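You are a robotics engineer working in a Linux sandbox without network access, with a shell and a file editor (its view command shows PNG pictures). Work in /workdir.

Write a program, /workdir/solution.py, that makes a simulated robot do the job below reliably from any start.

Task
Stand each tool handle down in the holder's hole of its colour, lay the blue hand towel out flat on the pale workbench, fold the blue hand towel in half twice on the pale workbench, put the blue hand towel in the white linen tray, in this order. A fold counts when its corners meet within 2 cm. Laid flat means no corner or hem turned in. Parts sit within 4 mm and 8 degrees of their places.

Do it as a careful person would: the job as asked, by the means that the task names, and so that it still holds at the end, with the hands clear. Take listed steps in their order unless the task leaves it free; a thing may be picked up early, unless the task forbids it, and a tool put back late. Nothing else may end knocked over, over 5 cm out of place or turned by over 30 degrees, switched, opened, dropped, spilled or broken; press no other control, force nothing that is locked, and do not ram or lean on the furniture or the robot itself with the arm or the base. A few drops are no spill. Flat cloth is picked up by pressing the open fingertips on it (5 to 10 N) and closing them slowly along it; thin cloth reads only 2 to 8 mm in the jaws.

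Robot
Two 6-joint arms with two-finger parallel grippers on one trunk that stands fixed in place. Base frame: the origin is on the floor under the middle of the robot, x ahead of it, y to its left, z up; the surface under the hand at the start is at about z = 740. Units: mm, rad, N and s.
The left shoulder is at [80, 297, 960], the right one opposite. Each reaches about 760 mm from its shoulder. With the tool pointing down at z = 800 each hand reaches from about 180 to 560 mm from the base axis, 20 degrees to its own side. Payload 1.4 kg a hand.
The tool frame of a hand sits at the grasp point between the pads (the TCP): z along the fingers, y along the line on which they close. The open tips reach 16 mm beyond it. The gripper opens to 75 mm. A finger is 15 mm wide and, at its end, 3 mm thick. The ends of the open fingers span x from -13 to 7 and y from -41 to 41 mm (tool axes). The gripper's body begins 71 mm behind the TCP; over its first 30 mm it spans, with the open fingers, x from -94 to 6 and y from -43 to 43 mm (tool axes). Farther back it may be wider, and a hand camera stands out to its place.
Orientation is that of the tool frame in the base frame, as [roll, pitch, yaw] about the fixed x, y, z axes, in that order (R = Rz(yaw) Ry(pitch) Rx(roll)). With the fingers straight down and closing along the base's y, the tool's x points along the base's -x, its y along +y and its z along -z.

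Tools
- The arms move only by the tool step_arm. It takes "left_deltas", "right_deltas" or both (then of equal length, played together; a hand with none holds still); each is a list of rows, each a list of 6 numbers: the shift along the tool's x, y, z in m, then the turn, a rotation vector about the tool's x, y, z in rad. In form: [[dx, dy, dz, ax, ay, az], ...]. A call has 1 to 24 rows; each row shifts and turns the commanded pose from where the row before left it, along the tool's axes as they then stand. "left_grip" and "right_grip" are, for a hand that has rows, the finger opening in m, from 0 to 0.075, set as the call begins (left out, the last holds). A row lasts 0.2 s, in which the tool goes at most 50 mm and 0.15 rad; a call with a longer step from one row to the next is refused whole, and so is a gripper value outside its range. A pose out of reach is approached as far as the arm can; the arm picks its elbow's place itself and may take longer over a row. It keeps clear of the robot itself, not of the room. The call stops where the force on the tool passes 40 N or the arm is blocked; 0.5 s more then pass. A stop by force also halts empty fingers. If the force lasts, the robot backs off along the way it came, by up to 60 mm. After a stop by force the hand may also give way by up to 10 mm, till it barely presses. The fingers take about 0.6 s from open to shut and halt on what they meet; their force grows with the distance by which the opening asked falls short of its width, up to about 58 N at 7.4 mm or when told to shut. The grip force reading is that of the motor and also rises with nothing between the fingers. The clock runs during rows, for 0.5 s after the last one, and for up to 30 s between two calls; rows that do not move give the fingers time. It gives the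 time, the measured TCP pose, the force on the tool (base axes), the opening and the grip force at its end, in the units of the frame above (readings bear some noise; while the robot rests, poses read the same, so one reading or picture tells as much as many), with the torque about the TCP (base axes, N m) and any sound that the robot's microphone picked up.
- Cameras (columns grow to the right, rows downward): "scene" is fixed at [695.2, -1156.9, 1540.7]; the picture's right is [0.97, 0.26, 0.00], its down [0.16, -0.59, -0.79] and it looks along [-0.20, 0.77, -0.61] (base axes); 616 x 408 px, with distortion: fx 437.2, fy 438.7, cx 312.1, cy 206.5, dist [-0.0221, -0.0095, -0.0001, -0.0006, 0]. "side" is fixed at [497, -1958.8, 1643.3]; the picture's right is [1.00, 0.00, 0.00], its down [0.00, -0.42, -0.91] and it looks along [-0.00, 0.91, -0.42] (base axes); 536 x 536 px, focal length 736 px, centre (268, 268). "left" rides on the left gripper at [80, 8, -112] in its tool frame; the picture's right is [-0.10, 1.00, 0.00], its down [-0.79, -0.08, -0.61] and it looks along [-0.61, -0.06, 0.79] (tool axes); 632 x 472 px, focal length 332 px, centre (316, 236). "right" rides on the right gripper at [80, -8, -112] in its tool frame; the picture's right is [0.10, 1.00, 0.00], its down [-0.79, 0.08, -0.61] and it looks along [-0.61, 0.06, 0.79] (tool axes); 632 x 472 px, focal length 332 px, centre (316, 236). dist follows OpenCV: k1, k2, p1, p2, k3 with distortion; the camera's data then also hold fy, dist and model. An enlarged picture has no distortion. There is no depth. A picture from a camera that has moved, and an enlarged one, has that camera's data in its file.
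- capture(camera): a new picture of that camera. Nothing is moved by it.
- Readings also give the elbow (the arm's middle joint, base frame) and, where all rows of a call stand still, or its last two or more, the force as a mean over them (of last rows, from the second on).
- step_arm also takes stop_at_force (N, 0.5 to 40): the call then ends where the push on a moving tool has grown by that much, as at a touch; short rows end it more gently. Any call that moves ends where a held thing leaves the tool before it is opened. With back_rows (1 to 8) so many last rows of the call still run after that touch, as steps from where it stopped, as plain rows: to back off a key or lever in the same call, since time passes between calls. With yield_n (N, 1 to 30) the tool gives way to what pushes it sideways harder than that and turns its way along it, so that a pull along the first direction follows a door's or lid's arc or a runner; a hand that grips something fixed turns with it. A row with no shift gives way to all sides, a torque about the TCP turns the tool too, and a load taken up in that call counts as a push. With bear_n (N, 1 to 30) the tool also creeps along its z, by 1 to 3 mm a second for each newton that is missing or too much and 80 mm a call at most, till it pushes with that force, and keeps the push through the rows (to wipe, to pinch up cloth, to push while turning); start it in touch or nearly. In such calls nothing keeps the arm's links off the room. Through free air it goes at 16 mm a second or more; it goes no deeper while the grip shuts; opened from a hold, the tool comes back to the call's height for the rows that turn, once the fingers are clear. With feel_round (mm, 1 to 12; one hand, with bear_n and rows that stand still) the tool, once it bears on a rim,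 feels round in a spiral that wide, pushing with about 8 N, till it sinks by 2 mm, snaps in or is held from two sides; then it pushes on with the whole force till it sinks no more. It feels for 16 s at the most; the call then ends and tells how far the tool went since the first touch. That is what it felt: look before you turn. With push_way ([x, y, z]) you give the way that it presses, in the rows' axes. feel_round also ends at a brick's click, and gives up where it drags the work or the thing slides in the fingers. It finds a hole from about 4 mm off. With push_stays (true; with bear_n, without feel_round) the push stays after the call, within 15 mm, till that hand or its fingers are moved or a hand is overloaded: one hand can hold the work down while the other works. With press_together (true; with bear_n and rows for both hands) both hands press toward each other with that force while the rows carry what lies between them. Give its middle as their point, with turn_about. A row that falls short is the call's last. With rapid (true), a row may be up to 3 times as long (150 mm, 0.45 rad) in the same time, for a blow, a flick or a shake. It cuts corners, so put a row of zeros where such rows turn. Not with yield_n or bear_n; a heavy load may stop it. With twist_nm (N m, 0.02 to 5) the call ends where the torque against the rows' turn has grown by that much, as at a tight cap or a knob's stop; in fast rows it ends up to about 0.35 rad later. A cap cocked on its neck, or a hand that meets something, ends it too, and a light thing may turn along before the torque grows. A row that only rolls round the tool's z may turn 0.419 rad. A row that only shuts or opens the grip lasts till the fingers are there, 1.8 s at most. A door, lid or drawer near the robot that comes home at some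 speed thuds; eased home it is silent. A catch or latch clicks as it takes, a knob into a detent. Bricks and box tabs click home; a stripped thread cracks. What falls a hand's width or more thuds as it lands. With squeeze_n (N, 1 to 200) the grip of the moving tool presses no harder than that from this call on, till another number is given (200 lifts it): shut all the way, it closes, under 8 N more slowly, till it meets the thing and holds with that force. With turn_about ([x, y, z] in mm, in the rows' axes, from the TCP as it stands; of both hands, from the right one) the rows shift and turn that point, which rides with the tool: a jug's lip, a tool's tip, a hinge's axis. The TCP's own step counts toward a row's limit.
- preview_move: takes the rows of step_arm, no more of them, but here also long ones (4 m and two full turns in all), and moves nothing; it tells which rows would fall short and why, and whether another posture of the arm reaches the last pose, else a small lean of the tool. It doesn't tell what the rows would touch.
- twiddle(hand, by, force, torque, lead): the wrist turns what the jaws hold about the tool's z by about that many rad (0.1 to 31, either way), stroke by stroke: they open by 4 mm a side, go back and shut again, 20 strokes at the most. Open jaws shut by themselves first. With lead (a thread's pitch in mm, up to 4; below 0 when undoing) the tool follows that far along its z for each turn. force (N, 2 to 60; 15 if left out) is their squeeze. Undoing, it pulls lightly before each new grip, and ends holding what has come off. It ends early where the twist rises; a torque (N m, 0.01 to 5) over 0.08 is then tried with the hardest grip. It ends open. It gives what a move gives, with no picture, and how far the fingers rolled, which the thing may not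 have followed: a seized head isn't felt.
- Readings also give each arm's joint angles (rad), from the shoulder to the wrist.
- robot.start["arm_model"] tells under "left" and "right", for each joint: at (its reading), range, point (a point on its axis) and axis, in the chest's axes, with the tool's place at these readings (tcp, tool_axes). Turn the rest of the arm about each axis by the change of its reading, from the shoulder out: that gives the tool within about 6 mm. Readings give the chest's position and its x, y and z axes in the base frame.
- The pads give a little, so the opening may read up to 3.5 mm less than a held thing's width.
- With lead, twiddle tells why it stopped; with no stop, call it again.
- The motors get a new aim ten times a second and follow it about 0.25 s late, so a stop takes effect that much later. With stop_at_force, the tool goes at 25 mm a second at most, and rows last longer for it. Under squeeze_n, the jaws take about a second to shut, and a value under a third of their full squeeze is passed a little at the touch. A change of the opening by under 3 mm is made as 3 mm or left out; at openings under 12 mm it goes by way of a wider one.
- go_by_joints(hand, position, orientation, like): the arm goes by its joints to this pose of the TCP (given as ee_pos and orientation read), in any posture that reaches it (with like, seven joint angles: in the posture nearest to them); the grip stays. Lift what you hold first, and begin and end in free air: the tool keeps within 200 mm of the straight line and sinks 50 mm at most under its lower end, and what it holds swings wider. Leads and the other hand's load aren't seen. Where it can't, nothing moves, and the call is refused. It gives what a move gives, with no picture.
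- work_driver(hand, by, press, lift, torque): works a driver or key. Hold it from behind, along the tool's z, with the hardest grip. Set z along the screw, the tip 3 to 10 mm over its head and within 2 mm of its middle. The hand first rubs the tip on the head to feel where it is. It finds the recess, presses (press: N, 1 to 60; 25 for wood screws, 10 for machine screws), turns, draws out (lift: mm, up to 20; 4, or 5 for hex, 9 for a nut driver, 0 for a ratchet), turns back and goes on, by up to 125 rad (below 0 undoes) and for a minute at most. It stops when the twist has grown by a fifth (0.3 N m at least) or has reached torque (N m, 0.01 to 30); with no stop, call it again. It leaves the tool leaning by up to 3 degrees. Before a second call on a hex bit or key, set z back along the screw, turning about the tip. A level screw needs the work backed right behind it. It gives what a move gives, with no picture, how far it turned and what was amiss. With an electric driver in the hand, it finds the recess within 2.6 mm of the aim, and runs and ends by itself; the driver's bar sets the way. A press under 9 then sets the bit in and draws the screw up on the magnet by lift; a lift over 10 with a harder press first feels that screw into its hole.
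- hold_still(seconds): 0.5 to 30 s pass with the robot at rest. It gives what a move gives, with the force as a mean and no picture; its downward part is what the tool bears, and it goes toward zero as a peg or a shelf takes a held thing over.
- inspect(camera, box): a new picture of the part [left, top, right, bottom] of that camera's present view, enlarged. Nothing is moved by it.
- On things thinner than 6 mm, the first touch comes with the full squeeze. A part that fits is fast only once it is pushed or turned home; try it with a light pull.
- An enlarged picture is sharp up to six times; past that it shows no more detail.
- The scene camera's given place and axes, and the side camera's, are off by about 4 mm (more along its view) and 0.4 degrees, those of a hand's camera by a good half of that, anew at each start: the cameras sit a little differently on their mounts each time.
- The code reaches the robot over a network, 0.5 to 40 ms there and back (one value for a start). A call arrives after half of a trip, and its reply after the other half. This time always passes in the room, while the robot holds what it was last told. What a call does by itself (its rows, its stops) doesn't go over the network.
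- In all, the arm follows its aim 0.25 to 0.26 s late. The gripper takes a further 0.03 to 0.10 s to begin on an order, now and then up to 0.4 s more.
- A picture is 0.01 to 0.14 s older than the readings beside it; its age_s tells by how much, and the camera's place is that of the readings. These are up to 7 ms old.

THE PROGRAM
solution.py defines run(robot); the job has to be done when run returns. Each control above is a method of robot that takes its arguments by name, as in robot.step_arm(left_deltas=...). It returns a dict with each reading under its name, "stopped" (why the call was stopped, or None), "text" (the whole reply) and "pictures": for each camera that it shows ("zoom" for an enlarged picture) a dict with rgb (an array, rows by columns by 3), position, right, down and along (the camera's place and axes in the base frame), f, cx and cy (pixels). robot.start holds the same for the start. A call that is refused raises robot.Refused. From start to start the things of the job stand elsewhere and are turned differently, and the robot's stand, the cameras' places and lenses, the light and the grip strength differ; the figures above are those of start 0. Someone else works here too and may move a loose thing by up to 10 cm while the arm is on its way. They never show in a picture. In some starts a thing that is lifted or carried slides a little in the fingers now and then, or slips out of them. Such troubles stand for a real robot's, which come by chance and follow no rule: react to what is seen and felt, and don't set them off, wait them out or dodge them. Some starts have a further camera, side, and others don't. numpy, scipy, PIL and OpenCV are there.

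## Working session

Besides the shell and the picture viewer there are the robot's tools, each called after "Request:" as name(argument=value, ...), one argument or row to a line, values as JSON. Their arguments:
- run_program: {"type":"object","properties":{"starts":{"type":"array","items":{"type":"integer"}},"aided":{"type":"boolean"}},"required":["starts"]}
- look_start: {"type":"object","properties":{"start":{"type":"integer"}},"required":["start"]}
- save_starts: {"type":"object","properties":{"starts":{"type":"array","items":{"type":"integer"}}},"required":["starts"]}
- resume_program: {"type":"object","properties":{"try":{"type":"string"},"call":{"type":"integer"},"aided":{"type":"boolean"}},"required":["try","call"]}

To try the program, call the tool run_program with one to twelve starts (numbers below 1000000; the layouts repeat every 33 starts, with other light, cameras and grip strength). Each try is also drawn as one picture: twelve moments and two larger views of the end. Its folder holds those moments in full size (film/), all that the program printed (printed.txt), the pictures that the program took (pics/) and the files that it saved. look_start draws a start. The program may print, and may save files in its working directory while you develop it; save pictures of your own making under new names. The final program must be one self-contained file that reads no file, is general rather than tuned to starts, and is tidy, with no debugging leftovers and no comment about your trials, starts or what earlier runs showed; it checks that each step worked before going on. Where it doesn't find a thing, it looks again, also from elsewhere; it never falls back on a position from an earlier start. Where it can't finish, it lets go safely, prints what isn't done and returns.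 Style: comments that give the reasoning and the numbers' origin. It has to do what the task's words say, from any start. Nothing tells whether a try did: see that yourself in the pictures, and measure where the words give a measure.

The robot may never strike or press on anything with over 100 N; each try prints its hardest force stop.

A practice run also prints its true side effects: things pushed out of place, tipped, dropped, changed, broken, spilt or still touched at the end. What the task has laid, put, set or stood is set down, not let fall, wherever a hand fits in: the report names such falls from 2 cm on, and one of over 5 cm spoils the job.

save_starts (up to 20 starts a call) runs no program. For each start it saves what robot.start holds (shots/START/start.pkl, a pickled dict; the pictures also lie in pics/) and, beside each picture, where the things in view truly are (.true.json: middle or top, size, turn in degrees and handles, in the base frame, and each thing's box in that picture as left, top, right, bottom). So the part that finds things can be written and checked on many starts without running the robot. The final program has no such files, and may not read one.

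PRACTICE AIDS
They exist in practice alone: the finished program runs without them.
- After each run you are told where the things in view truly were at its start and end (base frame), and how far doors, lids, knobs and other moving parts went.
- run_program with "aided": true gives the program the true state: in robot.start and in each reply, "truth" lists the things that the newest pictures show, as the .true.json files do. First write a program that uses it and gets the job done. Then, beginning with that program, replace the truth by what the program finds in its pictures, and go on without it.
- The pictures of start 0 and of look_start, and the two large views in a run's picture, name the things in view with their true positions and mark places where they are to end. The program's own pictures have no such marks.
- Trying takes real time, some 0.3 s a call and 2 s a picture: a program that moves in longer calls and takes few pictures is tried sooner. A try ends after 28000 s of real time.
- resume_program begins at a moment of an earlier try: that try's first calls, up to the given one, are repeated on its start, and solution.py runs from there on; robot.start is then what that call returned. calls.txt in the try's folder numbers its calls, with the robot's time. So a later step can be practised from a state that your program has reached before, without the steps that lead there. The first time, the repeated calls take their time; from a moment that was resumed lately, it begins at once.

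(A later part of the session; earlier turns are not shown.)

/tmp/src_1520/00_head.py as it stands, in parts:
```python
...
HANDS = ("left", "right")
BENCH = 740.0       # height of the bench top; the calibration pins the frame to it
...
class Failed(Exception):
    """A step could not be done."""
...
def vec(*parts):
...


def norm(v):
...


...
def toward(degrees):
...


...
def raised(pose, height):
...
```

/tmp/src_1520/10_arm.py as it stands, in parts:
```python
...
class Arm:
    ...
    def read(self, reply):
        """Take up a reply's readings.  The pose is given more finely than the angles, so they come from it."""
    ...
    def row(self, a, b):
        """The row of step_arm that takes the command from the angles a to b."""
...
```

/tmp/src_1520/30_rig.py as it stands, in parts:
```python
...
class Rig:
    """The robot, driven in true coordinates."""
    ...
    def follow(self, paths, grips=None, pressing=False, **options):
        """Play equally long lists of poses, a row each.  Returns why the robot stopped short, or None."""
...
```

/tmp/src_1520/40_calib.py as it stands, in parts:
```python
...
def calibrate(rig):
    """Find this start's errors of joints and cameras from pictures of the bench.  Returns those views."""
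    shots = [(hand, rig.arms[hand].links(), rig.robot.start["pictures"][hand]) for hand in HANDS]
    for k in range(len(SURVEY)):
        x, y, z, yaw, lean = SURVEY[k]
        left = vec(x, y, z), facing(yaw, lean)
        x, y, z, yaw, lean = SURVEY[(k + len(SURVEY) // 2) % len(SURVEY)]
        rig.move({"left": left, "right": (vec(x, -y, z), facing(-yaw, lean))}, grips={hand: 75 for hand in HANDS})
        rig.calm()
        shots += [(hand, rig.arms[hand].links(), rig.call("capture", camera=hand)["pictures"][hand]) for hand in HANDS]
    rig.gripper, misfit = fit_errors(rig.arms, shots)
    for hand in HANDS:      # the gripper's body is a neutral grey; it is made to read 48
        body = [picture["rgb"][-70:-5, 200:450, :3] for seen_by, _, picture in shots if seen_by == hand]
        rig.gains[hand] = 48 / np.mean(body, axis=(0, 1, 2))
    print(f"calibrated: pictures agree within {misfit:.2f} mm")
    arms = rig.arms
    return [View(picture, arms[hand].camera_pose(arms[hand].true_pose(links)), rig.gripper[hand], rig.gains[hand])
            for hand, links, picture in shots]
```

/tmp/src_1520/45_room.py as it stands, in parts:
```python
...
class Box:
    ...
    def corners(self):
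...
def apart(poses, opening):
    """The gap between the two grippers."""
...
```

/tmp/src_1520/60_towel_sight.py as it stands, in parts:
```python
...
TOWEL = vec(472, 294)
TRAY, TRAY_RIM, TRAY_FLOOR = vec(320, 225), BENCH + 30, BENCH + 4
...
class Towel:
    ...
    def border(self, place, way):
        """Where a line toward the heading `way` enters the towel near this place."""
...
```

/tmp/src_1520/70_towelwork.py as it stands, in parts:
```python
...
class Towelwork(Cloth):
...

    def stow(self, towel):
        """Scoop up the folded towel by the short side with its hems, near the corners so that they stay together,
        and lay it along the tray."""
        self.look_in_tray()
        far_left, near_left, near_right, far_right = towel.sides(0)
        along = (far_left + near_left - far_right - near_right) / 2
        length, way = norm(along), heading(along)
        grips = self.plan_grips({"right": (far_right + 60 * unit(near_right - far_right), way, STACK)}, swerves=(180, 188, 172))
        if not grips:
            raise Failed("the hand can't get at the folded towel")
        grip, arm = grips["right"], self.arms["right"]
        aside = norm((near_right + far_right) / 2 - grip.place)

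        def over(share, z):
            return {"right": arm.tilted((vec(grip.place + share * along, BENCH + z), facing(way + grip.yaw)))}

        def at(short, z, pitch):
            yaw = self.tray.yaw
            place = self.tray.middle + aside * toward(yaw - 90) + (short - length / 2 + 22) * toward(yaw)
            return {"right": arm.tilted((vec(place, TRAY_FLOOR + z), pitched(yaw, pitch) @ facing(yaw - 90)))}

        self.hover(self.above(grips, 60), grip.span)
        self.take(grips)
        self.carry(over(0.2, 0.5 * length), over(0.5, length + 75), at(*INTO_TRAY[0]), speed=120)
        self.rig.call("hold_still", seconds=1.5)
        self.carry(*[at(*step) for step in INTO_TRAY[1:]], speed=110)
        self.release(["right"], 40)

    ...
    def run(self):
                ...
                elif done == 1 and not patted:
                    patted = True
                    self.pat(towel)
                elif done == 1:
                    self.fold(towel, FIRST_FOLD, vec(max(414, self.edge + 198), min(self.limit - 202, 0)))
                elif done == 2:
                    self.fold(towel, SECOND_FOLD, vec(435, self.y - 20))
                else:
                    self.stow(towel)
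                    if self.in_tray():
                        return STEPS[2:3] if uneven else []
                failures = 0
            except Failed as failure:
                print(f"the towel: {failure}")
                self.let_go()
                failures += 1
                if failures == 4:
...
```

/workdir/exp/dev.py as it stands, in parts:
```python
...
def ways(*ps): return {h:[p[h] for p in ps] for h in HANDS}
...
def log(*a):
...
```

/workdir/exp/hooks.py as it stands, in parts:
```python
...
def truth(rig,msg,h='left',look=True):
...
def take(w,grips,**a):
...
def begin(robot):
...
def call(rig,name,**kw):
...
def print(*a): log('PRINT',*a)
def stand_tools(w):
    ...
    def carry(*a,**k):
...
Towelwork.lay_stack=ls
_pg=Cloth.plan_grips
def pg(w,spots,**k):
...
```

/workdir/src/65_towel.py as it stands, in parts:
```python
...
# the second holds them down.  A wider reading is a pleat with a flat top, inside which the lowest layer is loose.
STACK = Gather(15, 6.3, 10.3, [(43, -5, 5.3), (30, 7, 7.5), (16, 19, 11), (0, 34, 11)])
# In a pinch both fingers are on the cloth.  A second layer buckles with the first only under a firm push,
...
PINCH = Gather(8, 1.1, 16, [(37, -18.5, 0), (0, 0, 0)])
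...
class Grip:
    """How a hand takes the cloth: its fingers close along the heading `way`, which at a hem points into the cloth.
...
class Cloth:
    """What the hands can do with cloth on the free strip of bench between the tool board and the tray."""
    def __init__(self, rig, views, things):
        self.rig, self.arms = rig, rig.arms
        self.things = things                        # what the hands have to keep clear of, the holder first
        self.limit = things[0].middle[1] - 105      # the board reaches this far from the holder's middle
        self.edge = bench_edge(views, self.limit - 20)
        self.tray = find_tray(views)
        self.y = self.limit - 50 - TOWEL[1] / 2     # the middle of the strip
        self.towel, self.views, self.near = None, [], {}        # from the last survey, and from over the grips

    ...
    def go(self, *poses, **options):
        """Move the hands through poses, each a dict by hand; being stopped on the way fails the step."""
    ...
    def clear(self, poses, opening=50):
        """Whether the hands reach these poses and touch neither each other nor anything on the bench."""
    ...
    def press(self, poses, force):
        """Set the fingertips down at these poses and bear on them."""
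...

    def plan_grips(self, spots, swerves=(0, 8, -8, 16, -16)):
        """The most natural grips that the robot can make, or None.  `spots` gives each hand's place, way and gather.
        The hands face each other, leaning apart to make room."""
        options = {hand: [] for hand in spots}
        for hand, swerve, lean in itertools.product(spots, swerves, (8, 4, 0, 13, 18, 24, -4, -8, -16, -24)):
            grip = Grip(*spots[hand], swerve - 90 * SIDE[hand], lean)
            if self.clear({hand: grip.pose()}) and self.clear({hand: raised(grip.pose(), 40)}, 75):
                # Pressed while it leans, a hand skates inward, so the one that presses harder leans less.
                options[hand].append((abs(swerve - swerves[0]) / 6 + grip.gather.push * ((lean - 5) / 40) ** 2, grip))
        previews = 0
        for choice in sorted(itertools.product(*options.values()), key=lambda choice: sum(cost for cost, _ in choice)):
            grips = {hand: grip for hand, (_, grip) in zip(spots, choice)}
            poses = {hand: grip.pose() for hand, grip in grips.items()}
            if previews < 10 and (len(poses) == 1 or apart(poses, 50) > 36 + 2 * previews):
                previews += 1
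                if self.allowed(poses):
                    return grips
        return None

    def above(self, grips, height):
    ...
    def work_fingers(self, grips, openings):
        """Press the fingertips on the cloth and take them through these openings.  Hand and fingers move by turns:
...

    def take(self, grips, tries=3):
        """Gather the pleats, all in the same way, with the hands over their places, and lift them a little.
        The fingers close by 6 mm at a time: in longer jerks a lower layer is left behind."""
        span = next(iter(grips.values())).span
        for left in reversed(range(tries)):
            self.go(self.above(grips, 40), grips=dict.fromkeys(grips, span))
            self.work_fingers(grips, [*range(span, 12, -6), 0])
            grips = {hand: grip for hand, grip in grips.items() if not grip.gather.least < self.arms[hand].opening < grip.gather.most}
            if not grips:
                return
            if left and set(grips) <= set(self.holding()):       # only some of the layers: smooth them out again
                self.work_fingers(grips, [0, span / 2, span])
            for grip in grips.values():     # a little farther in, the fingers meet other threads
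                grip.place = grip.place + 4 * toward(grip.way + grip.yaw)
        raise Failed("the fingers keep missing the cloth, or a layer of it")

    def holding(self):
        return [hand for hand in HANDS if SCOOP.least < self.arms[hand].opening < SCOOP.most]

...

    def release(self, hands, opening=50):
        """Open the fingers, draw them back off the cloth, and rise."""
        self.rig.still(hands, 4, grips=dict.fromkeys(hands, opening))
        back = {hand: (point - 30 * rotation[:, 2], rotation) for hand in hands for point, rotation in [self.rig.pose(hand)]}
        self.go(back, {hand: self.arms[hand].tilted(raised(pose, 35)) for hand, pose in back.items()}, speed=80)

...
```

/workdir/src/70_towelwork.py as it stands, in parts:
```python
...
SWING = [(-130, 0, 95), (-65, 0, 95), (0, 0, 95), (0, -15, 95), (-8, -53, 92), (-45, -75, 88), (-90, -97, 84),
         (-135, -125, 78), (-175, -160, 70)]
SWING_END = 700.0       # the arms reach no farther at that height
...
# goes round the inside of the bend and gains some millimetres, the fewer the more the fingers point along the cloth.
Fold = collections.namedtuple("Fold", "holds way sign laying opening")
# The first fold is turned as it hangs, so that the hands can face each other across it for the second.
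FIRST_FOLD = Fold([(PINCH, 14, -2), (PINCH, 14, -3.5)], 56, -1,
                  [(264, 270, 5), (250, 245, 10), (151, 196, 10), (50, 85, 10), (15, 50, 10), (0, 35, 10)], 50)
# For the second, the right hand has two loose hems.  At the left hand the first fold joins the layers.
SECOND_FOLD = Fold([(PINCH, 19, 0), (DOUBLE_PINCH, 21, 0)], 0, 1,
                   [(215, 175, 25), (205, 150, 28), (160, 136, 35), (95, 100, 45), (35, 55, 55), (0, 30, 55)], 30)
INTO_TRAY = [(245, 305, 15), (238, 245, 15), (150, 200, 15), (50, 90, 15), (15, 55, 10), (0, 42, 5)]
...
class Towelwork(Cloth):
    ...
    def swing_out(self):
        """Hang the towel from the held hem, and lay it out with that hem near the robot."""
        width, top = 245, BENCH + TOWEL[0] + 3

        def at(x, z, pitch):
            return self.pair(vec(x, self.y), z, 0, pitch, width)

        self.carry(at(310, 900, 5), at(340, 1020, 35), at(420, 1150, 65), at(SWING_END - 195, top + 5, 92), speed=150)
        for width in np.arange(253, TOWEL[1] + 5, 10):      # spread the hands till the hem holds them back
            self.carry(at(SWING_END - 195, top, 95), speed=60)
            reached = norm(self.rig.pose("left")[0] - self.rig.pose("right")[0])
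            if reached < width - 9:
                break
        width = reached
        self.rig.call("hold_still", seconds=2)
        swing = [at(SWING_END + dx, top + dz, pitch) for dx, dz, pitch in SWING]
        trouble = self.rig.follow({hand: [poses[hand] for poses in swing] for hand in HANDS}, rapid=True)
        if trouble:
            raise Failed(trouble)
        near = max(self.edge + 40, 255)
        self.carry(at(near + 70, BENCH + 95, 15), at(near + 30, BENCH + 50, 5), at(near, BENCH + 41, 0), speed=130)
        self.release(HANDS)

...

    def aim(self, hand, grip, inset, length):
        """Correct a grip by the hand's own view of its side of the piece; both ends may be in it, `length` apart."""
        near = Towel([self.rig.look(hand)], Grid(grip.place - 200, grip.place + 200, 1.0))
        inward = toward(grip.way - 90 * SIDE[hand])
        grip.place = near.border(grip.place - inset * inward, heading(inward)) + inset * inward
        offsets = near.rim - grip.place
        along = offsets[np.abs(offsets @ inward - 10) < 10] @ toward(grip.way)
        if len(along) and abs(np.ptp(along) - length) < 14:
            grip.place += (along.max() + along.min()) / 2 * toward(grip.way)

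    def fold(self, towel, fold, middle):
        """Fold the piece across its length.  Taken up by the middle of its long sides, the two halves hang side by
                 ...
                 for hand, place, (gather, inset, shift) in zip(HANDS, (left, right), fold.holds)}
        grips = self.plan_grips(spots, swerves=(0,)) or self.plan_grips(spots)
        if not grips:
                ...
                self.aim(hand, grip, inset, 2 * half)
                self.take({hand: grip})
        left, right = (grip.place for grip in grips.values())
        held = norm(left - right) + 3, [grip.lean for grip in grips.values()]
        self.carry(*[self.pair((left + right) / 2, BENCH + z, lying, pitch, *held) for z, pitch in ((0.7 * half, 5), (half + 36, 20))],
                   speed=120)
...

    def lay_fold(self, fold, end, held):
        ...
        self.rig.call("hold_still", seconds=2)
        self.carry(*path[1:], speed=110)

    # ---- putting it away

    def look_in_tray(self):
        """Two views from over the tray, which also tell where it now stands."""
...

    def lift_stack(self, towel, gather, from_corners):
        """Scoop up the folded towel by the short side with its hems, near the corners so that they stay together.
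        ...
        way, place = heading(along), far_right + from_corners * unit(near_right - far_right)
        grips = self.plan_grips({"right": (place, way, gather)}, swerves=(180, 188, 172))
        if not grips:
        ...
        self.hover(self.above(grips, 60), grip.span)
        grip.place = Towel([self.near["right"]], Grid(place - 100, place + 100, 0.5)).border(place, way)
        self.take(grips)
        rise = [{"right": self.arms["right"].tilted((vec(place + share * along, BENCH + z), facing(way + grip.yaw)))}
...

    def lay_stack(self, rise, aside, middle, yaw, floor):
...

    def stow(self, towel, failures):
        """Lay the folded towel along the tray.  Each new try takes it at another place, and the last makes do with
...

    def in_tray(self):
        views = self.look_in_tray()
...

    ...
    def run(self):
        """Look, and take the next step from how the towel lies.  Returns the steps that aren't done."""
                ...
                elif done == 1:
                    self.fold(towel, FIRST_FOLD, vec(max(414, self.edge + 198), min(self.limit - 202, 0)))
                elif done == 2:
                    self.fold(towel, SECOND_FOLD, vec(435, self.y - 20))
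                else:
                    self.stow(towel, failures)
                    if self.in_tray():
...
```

```bash
cd /workdir && python3 - <<'E'
p='src/40_calib.py'; s=open(p).read()
s=s.replace('''    print(f"calibrated: pictures agree within {misfit:.2f} mm")\n''','')
open(p,'w').write(s)

p='src/65_towel.py'; s=open(p).read()
s=s.replace("[(43, -5, 5.3), (30, 7, 7.5), (16, 19, 11), (0, 34, 11)]","[(42, -5, 5.5), (30, 6, 7.5), (16, 18, 11), (0, 33, 11)]")
s=s.replace("self.y = self.limit - 50 - TOWEL[1] / 2 ","self.y = self.limit - 60 - TOWEL[1] / 2 ")
s=s.replace("def plan_grips(self, spots, swerves=(0, 8, -8, 16, -16)):","def plan_grips(self, spots, swerves=(0, 8, -8, 16, -16), leans=(8, 4, 0, 13, 18, 24, -4, -8, -16, -24)):")
s=s.replace("itertools.product(spots, swerves, (8, 4, 0, 13, 18, 24, -4, -8, -16, -24))","itertools.product(spots, swerves, leans)")
s=s.replace("((lean - 5) / 40) ** 2","((lean - 6.5) / 40) ** 2")
a=s.index("    def take(self"); b=s.index("    def holding")
s=s[:a]+'''    def take(self, grips, insist=True):
        """Gather the pleats, all in the same way, with the hands over their places, and lift them a little.
        The fingers close by 6 mm at a time: in longer jerks a lower layer is left behind.  Unless it is to
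        `insist` on a good hold, the last try makes do with any."""
        span = next(iter(grips.values())).span
        for attempt in range(3):
            self.go(self.above(grips, 40), grips=dict.fromkeys(grips, span))
            self.work_fingers(grips, [*range(span, 11, -6), 0])
            grips = {hand: grip for hand, grip in grips.items() if not grip.gather.least < self.arms[hand].opening < grip.gather.most}
            partly = set(grips) <= set(self.holding())
            if not grips or (partly and attempt and not insist):
                return
            if partly:      # only some of the layers: smooth them out again
                self.work_fingers(grips, [0, *range(span, 11, -12)][:1] + [*range(span, 11, -12)][::-1])
            for grip in grips.values():     # a little farther in, the fingers meet other threads
                grip.place = grip.place + 4 * toward(grip.way + grip.yaw)
        raise Failed("the fingers keep missing the cloth, or a layer of it")

'''+s[b:]
s=s.replace("self.work_fingers(grips, [0, *range(span, 11, -12)][:1] + [*range(span, 11, -12)][::-1])","self.work_fingers(grips, closing[::-1])")
s=s.replace("""        span = next(iter(grips.values())).span
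        for attempt""","""        span = next(iter(grips.values())).span
        closing = [*range(span, 11, -6), 0]
        for attempt""").replace("self.work_fingers(grips, [*range(span, 11, -6), 0])","self.work_fingers(grips, closing)")
s=s.replace("`insist` on a good hold, the last try makes do with any.","`insist` on a good hold, a second try makes do with any.")
open(p,'w').write(s)

p='src/70_towelwork.py'; s=open(p).read()
s=s.replace("FIRST_FOLD = Fold([(PINCH, 14, -2), (PINCH, 14, -3.5)]","FIRST_FOLD = Fold([(PINCH, 14, -4.3), (PINCH, 14, -2)]")
s=s.replace('"holds way sign laying opening"','"holds way sign laying brisk opening"')
s=s.replace("(0, 35, 10)], 50)","(0, 35, 10)], False, 50)")
s=s.replace("[(215, 175, 25), (205, 150, 28), (160, 136, 35), (95, 100, 45), (35, 55, 55), (0, 30, 55)], 30)","[(215, 165, 25), (130, 136, 33), (60, 88, 44), (18, 50, 53), (0, 30, 55)], True, 30)")
s=s.replace("grips = self.plan_grips(spots, swerves=(0,)) or self.plan_grips(spots)","grips = self.plan_grips(spots, swerves=(0,), leans=(0, 4, 8, 13, 18)) or self.plan_grips(spots)")
s=s.replace("""                self.take({hand: grip})
""","""                self.take({hand: grip})
                if hand == "left":
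                    self.make_room(grips)
""")
s=s.replace("held = norm(left - right) + 3, [grip.lean for grip in grips.values()]","held = norm(left - right) + 3, [max(grip.lean, 0) for grip in grips.values()]")
s=s.replace("""        self.carry(*path[1:], speed=110)

    # ---- putting""","""        if fold.brisk:
            self.fling(path[1:])
        else:
            self.carry(*path[1:], speed=110)

    # ---- putting""")
s=s.replace('''    def fold(self, towel''','''    def make_room(self, grips):
        """The left hand, which has its hold, leans away till the right one has room to press."""
        grip = grips["left"]
        for more in (0, 4, 8, 12):
            pose = raised(Grip(grip.place, grip.way, grip.gather, grip.yaw, grip.lean + more).pose(0), 10)
            if more and not self.clear({"left": pose}, 5):
                break
            chosen = pose
            if apart({"left": pose, "right": raised(grips["right"].pose(), -25)}, 50) > 38:
                break
        self.go({"left": chosen}, speed=60)

    def fold(self, towel''')
s=s.replace("""        swing = [at(SWING_END + dx, top + dz, pitch) for dx, dz, pitch in SWING]
        trouble = self.rig.follow({hand: [poses[hand] for poses in swing] for hand in HANDS}, rapid=True)
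        if trouble:
            raise Failed(trouble)
""","""        self.fling([at(SWING_END + dx, top + dz, pitch) for dx, dz, pitch in SWING])
""")
s=s.replace("self.fold(towel, FIRST_FOLD, vec(max(414, self.edge + 198), min(self.limit - 202, 0)))","self.fold(towel, FIRST_FOLD, self.place_for_half())")
s=s.replace("vec(435, self.y - 20)","vec(435, self.y - 12)")
s=s.replace('''    def aim(self, hand''','''    def place_for_half(self):
        """Where the first fold is laid: as far from the holder as the left arm reaches and the tray allows, so that
        the left hand has room to lean for the second.  Half the towel, turned, spans 400 mm both ways."""
        rightmost = max(-67, self.tray.corners()[:, 1].max() + 222) if self.tray else -67
        return vec(max(414, self.edge + 198), min(self.limit - 202, max(self.limit - 245, rightmost)))

    def aim(self, hand''')
s=s.replace("def lift_stack(self, towel, gather, from_corners):","def lift_stack(self, towel, from_corners=62):").replace('{"right": (place, way, gather)}','{"right": (place, way, STACK)}')
s=s.replace("""border(place, way)
        self.take(grips)""","""border(place, way)
        self.take(grips, insist=False)""")
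a=s.index("    def stow(self"); b=s.index("    def in_tray")
s=s[:a]+'''    def stow(self, towel):
        self.look_in_tray()
        self.lay_stack(*self.lift_stack(towel), self.tray.middle, self.tray.yaw, TRAY_FLOOR)

'''+s[b:]
s=s.replace("self.stow(towel, failures)","self.stow(towel)")
open(p,'w').write(s)

p='src/65_towel.py'; s=open(p).read()
s=s.replace('''    def release(self''','''    def fling(self, poses):
        """Move briskly with the cloth in both hands, a pose to a row."""
        trouble = self.rig.follow({hand: [pose[hand] for pose in poses] for hand in HANDS}, rapid=True)
        if trouble or len(self.holding()) < 2:
            raise Failed(trouble or "the towel has slipped out of the fingers")

    def release(self''')
open(p,'w').write(s)

p='exp/hooks.py'; s=open(p).read()
a=s.index("_pg=Cloth.plan_grips"); b=s.index("_aim=")
s=s[:a]+'''_fl=Cloth.fling
def fl(w,poses):
    if len(poses)<6:
        w.rig.call('capture',camera='right'); h=np.array(w.rig.robot.truth['blue hand towel']['own_corners'])[[3,0,1,2]]
        log('   hang x',(h[:,0]-w.rig.pose('right')[0][0]).round().astype(int),'z',(h[:,2]-BENCH).astype(int))
    _fl(w,poses)
Cloth.fling=fl
_call4=Rig.call
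def call4(rig,name,**kw):
    if rig.clock>CLOCK[0]: raise RuntimeError('out of time')
    return _call4(rig,name,**kw)
Rig.call=call4
CLOCK=[9999]
'''+s[b:]
open(p,'w').write(s)
E
grep -n "misfit" src/*.py; cat > exp/t50.py <<'E'
CLOCK[0]=440
def main(robot):
    rig,w=begin(robot); stand_tools(w); log('edge',w.edge,'limit',w.limit,'tray',w.tray and (w.tray.middle,w.tray.yaw)); print('left over',w.run())
E
./build.sh exp/snap.py exp/hooks.py exp/t50.py; cat exp/off.py; sed -n 100,128p src/40_calib.py
```

```text
src/40_calib.py:96:    def misfits(x):
src/40_calib.py:116:        seen, priors = misfits(x)
src/40_calib.py:120:        jacobian = np.array([np.concatenate(misfits(x + 1e-3 * e)) - now for e in np.eye(len(x))]).T * 1e3
src/40_calib.py:122:    misfit = float(np.median(np.abs(misfits(x)[0])))
src/40_calib.py:125:    return {hand: outlines[hand][0] for hand in HANDS}, misfit
src/40_calib.py:138:    rig.gripper, misfit = fit_errors(rig.arms, shots)
import sys; sys.path.insert(0,'/workdir')
from solution import *
class Fake:
    Refused=Exception; start={}
def fake(path): return revive(Fake(),path)
        slopes, hits = [], []
        for index, rays in ((first, rays_first), (second, rays_second)):
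            rays = np.einsum("nij,nj->ni", axes[index], rays)
            slopes.append(rays[:, :2] / rays[:, 2:])
            hits.append(positions[index, :2] + slopes[-1] * (BENCH - positions[index, 2:]))
        # Two sights of one thing meet the bench at the same place, or, if it stands higher, apart along
        # `way` only.  The gaps are scaled to a 300 mm high camera, lest a shrunk world fit best.
        gap = (hits[0] - hits[1]) * 600 / (positions[first, 2:] + positions[second, 2:] - 2 * BENCH)
        way = (slopes[0] - slopes[1]) / (np.linalg.norm(slopes[0] - slopes[1], axis=1, keepdims=True) + 1e-6)
        seen = np.r_[gap[:, 0] * way[:, 1] - gap[:, 1] * way[:, 0], (gap * way).sum(axis=1)[on_wood]]
        tips = [View(lens[hand], arms[hand].true_mount(errors[hand])).project(FINGERTIPS) - outlines[hand][1]
                for hand in HANDS]
        return seen, np.r_[np.ravel(tips) / 0.7, x]

    x = np.zeros(2 * len(Arm.SPREAD))
    for scale in (30, 15, 8, 4, 2, 1.5, 1, 1, 1, 1):
        seen, priors = misfits(x)
        # Matches of one picture share that picture's error, so about thirty of them count as one.
        weights = np.r_[1 / np.sqrt(30 * (scale ** 2 + seen ** 2)), np.ones(len(priors))]
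        now = np.r_[seen, priors]
        jacobian = np.array([np.concatenate(misfits(x + 1e-3 * e)) - now for e in np.eye(len(x))]).T * 1e3
        x -= np.linalg.lstsq(jacobian * weights[:, None], now * weights, rcond=None)[0]
    misfit = float(np.median(np.abs(misfits(x)[0])))
    for hand, errors in zip(HANDS, x.reshape(2, -1)):
        arms[hand].errors = errors * Arm.SPREAD
    return {hand: outlines[hand][0] for hand in HANDS}, misfit


def calibrate(rig):
```

```bash
cd /workdir; ls; wc -l src/*.py; cat build.sh; cat exp/t50.py; cat exp/full.py
```

```text
__pycache__
build.sh
exp
lg.sh
m2.sh
mont.py
n.sh
pics
runs
shots
solution.py
src
start0
v.sh
v2.sh
v3.sh
w.sh
   94 src/00_head.py
  157 src/10_arm.py
   92 src/20_view.py
  128 src/30_rig.py
  145 src/40_calib.py
   44 src/45_room.py
  119 src/50_tool_sight.py
  289 src/55_tools.py
  145 src/60_towel_sight.py
  247 src/65_towel.py
  282 src/70_towelwork.py
   16 src/90_run.py
 1758 total
#!/bin/bash
# build.sh [exp files...] : library + experiment -> solution.py
cd /workdir
if [ $# -eq 0 ]; then cat src/*.py > solution.py; else cat $(ls src/*.py | grep -v 90_) exp/dev.py "$@" > solution.py; fi
python3 -m py_compile solution.py
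CLOCK[0]=440
def main(robot):
    rig,w=begin(robot); stand_tools(w); log('edge',w.edge,'limit',w.limit,'tray',w.tray and (w.tray.middle,w.tray.yaw)); print('left over',w.run())
LIMIT=11
_s2=Cloth.survey
def s2(w):
    if NS[0]>=LIMIT: raise RuntimeError('enough')
    _s2(w)
Cloth.survey=s2
def main(robot):
    rig=Rig(Spy(robot)); views=calibrate(rig); checkpoint(rig,'cal'); dump('views_cal',[w.__dict__ for w in views])
    tools=Toolwork(rig,views); log('tools left',tools.run(),rig.robot.n)
    w=Towelwork(rig,views,tools.holder()); log('edge',w.edge,'limit',w.limit); print('left over',w.run())
```

```bash
cd /workdir; cat src/70_towelwork.py
```

```text
# ---------------------------------------------------------------- spreading, folding and putting away the towel

# The swing that lays the towel out, row by row: x from its far end, height from the hanging one, pitch.  The hands
# go forward briskly and come back down as the free hem swings out, so that it lands flat and pointing away.
SWING = [(-130, 0, 95), (-65, 0, 95), (0, 0, 95), (0, -15, 95), (-8, -53, 92), (-45, -75, 88), (-90, -97, 84),
         (-135, -125, 78), (-175, -160, 70)]
SWING_END = 700.0       # the arms reach no farther at that height
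# A fold: each hand's gather with its way in from the side and along from the middle, the heading toward which
# (sign 1) or from which (-1) the halves trail, how they are laid, and how far the fingers then open.
# Laying goes by how far the hands still are from its end, their height, and their pitch toward the trailing cloth.
# They go along faster than they sink, or the lower edge digs in and turns under.  The half that comes to lie on top
# goes round the inside of the bend and gains some millimetres, the fewer the more the fingers point along the cloth.
Fold = collections.namedtuple("Fold", "holds way sign laying brisk opening")
# The first fold is turned as it hangs, so that the hands can face each other across it for the second.
FIRST_FOLD = Fold([(PINCH, 14, -4.3), (PINCH, 14, -2)], 56, -1,
                  [(264, 270, 5), (250, 245, 10), (151, 196, 10), (50, 85, 10), (15, 50, 10), (0, 35, 10)], False, 50)
# For the second, the right hand has two loose hems.  At the left hand the first fold joins the layers.
SECOND_FOLD = Fold([(PINCH, 19, 0), (DOUBLE_PINCH, 21, 0)], 0, 1,
                   [(215, 165, 25), (130, 136, 33), (60, 88, 44), (18, 50, 53), (0, 30, 55)], True, 30)
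INTO_TRAY = [(245, 305, 15), (238, 245, 15), (150, 200, 15), (50, 90, 15), (15, 55, 10), (0, 42, 5)]
STEPS = ["lay the towel out flat", "fold the towel once", "fold the towel twice", "put the towel in the tray"]
SHAPES = [TOWEL, TOWEL / (2, 1), TOWEL / 2]
PATIENCE = 4        # failed steps in a row


class Towelwork(Cloth):

    # ---- laying it out flat

    @staticmethod
    def lies(towel, size, slack):
        """Whether the outline is a rectangle of that size."""
        box, stray = towel.rectangle()
        return np.all(np.abs(2 * box.half - sorted(size)[::-1]) < slack) and stray < slack

    def free_hem(self, towel):
        """The left and right corner of a short hem that lies free on the robot's side of the towel, or None."""
        def doubt(pair):
            left, right = pair
            length = (right.index - left.index) % len(towel.rim)
            return (min(left.flaw, 3) + min(right.flaw, 3) + abs(length - TOWEL[1]) / 20
                    + (wrap(heading(left.point - right.point) - 90) / 50) ** 2)

        pair = min(itertools.permutations(towel.corners, 2), key=doubt, default=None)
        return dict(zip(HANDS, pair)) if pair and doubt(pair) < 7 else None

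    @staticmethod
    def spot(hand, corner):
        """Where a hand scoops up the short hem at its corner, and the way into the cloth."""
        along = corner.ahead if hand == "left" else corner.behind
        return corner.point + INSET * along, heading(along) + 90 * SIDE[hand]

    def draw(self, corners):
        """Draw the corner that lies worst toward where the hands can best take it."""
        best = {hand: vec(self.edge + 145, self.y + SIDE[hand] * 105) for hand in corners}
        hand = max(corners, key=lambda hand: norm(corners[hand].point - best[hand]))
        inside = 54 * corners[hand].inward
        self.slide(hand, corners[hand].point + inside, best[hand] + inside)

    def take_hem(self, corners, grips):
        self.hover(self.above(grips, 75))
        for hand, grip in grips.items():
            point = corners[hand].point
            near = Towel([self.near[hand]], Grid(point - 100, point + 100, 0.5))
            corner = min(near.corners, key=lambda corner: norm(corner.point - point), default=None)
            if not corner or norm(corner.point - point) > 25:
                raise Failed("the corner is no longer where it was")
            grip.place = near.border(*self.spot(hand, corner))
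        self.take(grips)

    def swing_out(self):
        """Hang the towel from the held hem, and lay it out with that hem near the robot."""
        width, top = 245, BENCH + TOWEL[0] + 3

        def at(x, z, pitch):
            return self.pair(vec(x, self.y), z, 0, pitch, width)

        self.carry(at(310, 900, 5), at(340, 1020, 35), at(420, 1150, 65), at(SWING_END - 195, top + 5, 92), speed=150)
        for width in np.arange(253, TOWEL[1] + 5, 10):      # spread the hands till the hem holds them back
            self.carry(at(SWING_END - 195, top, 95), speed=60)
            reached = norm(self.rig.pose("left")[0] - self.rig.pose("right")[0])
            if reached < width - 9:
                break
        width = reached
        self.rig.call("hold_still", seconds=2)
        self.fling([at(SWING_END + dx, top + dz, pitch) for dx, dz, pitch in SWING])
        near = max(self.edge + 40, 255)
        self.carry(at(near + 70, BENCH + 95, 15), at(near + 30, BENCH + 50, 5), at(near, BENCH + 41, 0), speed=130)
        self.release(HANDS)

    def pat(self, towel):
        """Press down the small tents that the scoops have left at the near corners."""
        _, left, right, _ = towel.sides(0)
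        across = unit(left - right)
        way = heading(across) - 90
        grips = self.plan_grips({hand: (corner + 14 * toward(way) - 11 * SIDE[hand] * across, way, PINCH)
                                 for hand, corner in zip(HANDS, (left, right))})
        if grips:
            poses = {hand: grip.pose() for hand, grip in grips.items()}
            self.hover(self.above(grips, 45), 0)
            self.press(poses, PINCH.push)
            self.let_up(poses, 25)

    def spread(self, towel):
        """One step toward a flat towel."""
        corners = self.free_hem(towel)
        if not corners:
            raise Failed("no short hem lies free")
        grips = self.plan_grips({hand: (*self.spot(hand, corner), SCOOP) for hand, corner in corners.items()})
        if grips:
            self.take_hem(corners, grips)
            self.swing_out()
        else:
            self.draw(corners)

    # ---- folding it

    def place_for_half(self):
        """Where the first fold is laid: as far from the holder as the left arm reaches and the tray allows, so that
        the left hand has room to lean for the second.  Half the towel, turned, spans 400 mm both ways."""
        rightmost = max(-67, self.tray.corners()[:, 1].max() + 222) if self.tray else -67
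        return vec(max(414, self.edge + 198), min(self.limit - 202, max(self.limit - 245, rightmost)))

    def aim(self, hand, grip, inset, length):
        """Correct a grip by the hand's own view of its side of the piece; both ends may be in it, `length` apart."""
        near = Towel([self.rig.look(hand)], Grid(grip.place - 200, grip.place + 200, 1.0))
        inward = toward(grip.way - 90 * SIDE[hand])
        grip.place = near.border(grip.place - inset * inward, heading(inward)) + inset * inward
        offsets = near.rim - grip.place
        along = offsets[np.abs(offsets @ inward - 10) < 10] @ toward(grip.way)
        if len(along) and abs(np.ptp(along) - length) < 14:
            grip.place += (along.max() + along.min()) / 2 * toward(grip.way)

    def make_room(self, grips):
        """The left hand, which has its hold, leans away till the right one has room to press."""
        grip = grips["left"]
        for more in (0, 4, 8, 12):
            pose = raised(Grip(grip.place, grip.way, grip.gather, grip.yaw, grip.lean + more).pose(0), 10)
            if more and not self.clear({"left": pose}, 5):
                break
            chosen = pose
            if apart({"left": pose, "right": raised(grips["right"].pose(), -25)}, 50) > 38:
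                break
        self.go({"left": chosen}, speed=60)

    def fold(self, towel, fold, middle):
        """Fold the piece across its length.  Taken up by the middle of its long sides, the two halves hang side by
        side.  They are laid down together about `middle`."""
        far_left, near_left, near_right, far_right = towel.sides(towel.rectangle()[0].yaw)
        left, right = (far_left + near_left) / 2, (far_right + near_right) / 2
        half, across = (norm(far_left - near_left) + norm(far_right - near_right)) / 4, unit(left - right)
        lying = heading(across) - 90
        spots = {hand: (towel.border(place, lying - 90 * SIDE[hand]) - SIDE[hand] * inset * across + shift * toward(lying), lying, gather)
                 for hand, place, (gather, inset, shift) in zip(HANDS, (left, right), fold.holds)}
        grips = self.plan_grips(spots, swerves=(0,), leans=(0, 4, 8, 13, 18)) or self.plan_grips(spots)
        if not grips:
            raise Failed("the hands can't get at the towel to fold it")
        self.hover(self.above(grips, 75), grips["left"].span)
        if grips["left"].gather is grips["right"].gather:
            self.take(grips)
        else:       # one after the other; the first draws the cloth a little toward itself
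            for (hand, grip), (_, inset, _) in zip(grips.items(), fold.holds):
                self.aim(hand, grip, inset, 2 * half)
                self.take({hand: grip})
                if hand == "left":
                    self.make_room(grips)
        left, right = (grip.place for grip in grips.values())
        held = norm(left - right) + 3, [max(grip.lean, 0) for grip in grips.values()]
        self.carry(*[self.pair((left + right) / 2, BENCH + z, lying, pitch, *held) for z, pitch in ((0.7 * half, 5), (half + 36, 20))],
                   speed=120)
        self.lay_fold(fold, middle + fold.sign * (15 - half / 2) * toward(fold.way), held)
        self.release(HANDS, fold.opening)

    def lay_fold(self, fold, end, held):
        path = [self.pair(end + fold.sign * short * toward(fold.way), BENCH + z, fold.way, fold.sign * pitch, *held)
                for short, z, pitch in fold.laying]
        self.carry(path[0], speed=120)
        self.rig.call("hold_still", seconds=2)
        if fold.brisk:
            self.fling(path[1:])
        else:
            self.carry(*path[1:], speed=110)

    # ---- putting it away

    def look_in_tray(self):
        """Two views from over the tray, which also tell where it now stands."""
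        arm, views = self.arms["right"], []
        for x in (330, 480):
            place = vec(x, self.tray.middle[1] + 30 if self.tray else -430)
            pose = arm.tilted((vec(place, 1000), facing(heading(place - arm.points[0][:2]), 0)))
            self.go(*self.way_to({"right": pose})[1:], grips={"right": 75})
            views.append(self.rig.look("right"))
        self.tray = find_tray(views) or self.tray
        if not self.tray:
            raise Failed("the tray is nowhere to be seen")
        return views

    def lift_stack(self, towel, from_corners=62):
        """Scoop up the folded towel by the short side with its hems, near the corners so that they stay together.
        Returns the poses that raise it off the bench, and how far the hold is from the middle of that side."""
        far_left, near_left, near_right, far_right = towel.sides(0)
        along = (far_left + near_left - far_right - near_right) / 2
        way, place = heading(along), far_right + from_corners * unit(near_right - far_right)
        grips = self.plan_grips({"right": (place, way, STACK)}, swerves=(180, 188, 172))
        if not grips:
            raise Failed("the hand can't get at the folded towel")
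        grip = grips["right"]
        self.hover(self.above(grips, 60), grip.span)
        grip.place = Towel([self.near["right"]], Grid(place - 100, place + 100, 0.5)).border(place, way)
        self.take(grips, insist=False)
        rise = [{"right": self.arms["right"].tilted((vec(place + share * along, BENCH + z), facing(way + grip.yaw)))}
                for share, z in ((0.2, 0.5 * norm(along)), (0.5, norm(along) + 75))]
        return rise, norm(near_right - far_right) / 2 - from_corners

    def lay_stack(self, rise, aside, middle, yaw, floor):
        poses = []
        for short, z, pitch in INTO_TRAY:
            place = middle + aside * toward(yaw - 90) + (short + 22 - TOWEL[0] / 4) * toward(yaw)
            poses.append({"right": self.arms["right"].tilted((vec(place, floor + z), pitched(yaw, pitch) @ facing(yaw - 90)))})
        self.carry(*rise, poses[0], speed=120)
        self.rig.call("hold_still", seconds=1.5)
        self.carry(*poses[1:], speed=110)
        self.release(["right"], 40)

    def stow(self, towel):
        self.look_in_tray()
        self.lay_stack(*self.lift_stack(towel), self.tray.middle, self.tray.yaw, TRAY_FLOOR)

    def in_tray(self):
        views = self.look_in_tray()
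        try:
            return self.tray.distance(Towel(views, z=TRAY_FLOOR + 3).rim).max() < 5
        except Failed:
            return False

    # ---- the whole job

    def let_go(self):
        """After a failed step: cloth that is still held is laid down, trailing away from the robot."""
        hands = self.holding()
        with contextlib.suppress(Failed):
            if hands and max(self.rig.pose(hand)[0][2] for hand in hands) > BENCH + 70:
                for x, z, pitch in ((520, 1150, 60), (480, 960, 40), (self.edge + 120, 800, 5)):
                    poses = self.pair(vec(x, self.y), z, 0, pitch, 220)
                    self.rig.move({hand: poses[hand] if hand in hands else self.abreast(330, 1000, 10, 640)[hand] for hand in HANDS}, speed=140)
        with contextlib.suppress(Failed):
            self.release(HANDS)

    def run(self):
        """Look, and take the next step from how the towel lies.  Returns the steps that aren't done."""
        done, patted, failures = 0, False, 0
        for _ in range(20):
            try:
                self.survey()
                towel = self.towel
                uneven = done >= 2 and self.lies(towel, SHAPES[2], 45) and not self.lies(towel, SHAPES[2], 14)
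                done = 3 if uneven else next((k + 1 for k in range(min(done + 1, 3)) if self.lies(towel, SHAPES[k], 14)), 0)
                if done == 0:
                    patted = False
                    self.spread(towel)
                elif done == 1 and not patted:
                    patted = True
                    self.pat(towel)
                elif done == 1:
                    self.fold(towel, FIRST_FOLD, self.place_for_half())
                elif done == 2:
                    self.fold(towel, SECOND_FOLD, vec(435, self.y - 12))
                else:
                    self.stow(towel)
                    if self.in_tray():
                        return STEPS[2:3] if uneven else []
                failures = 0
            except Failed as failure:
                print(f"the towel: {failure}")
                self.let_go()
                failures += 1
                if failures == PATIENCE:
                    break
        return STEPS[done:]
```

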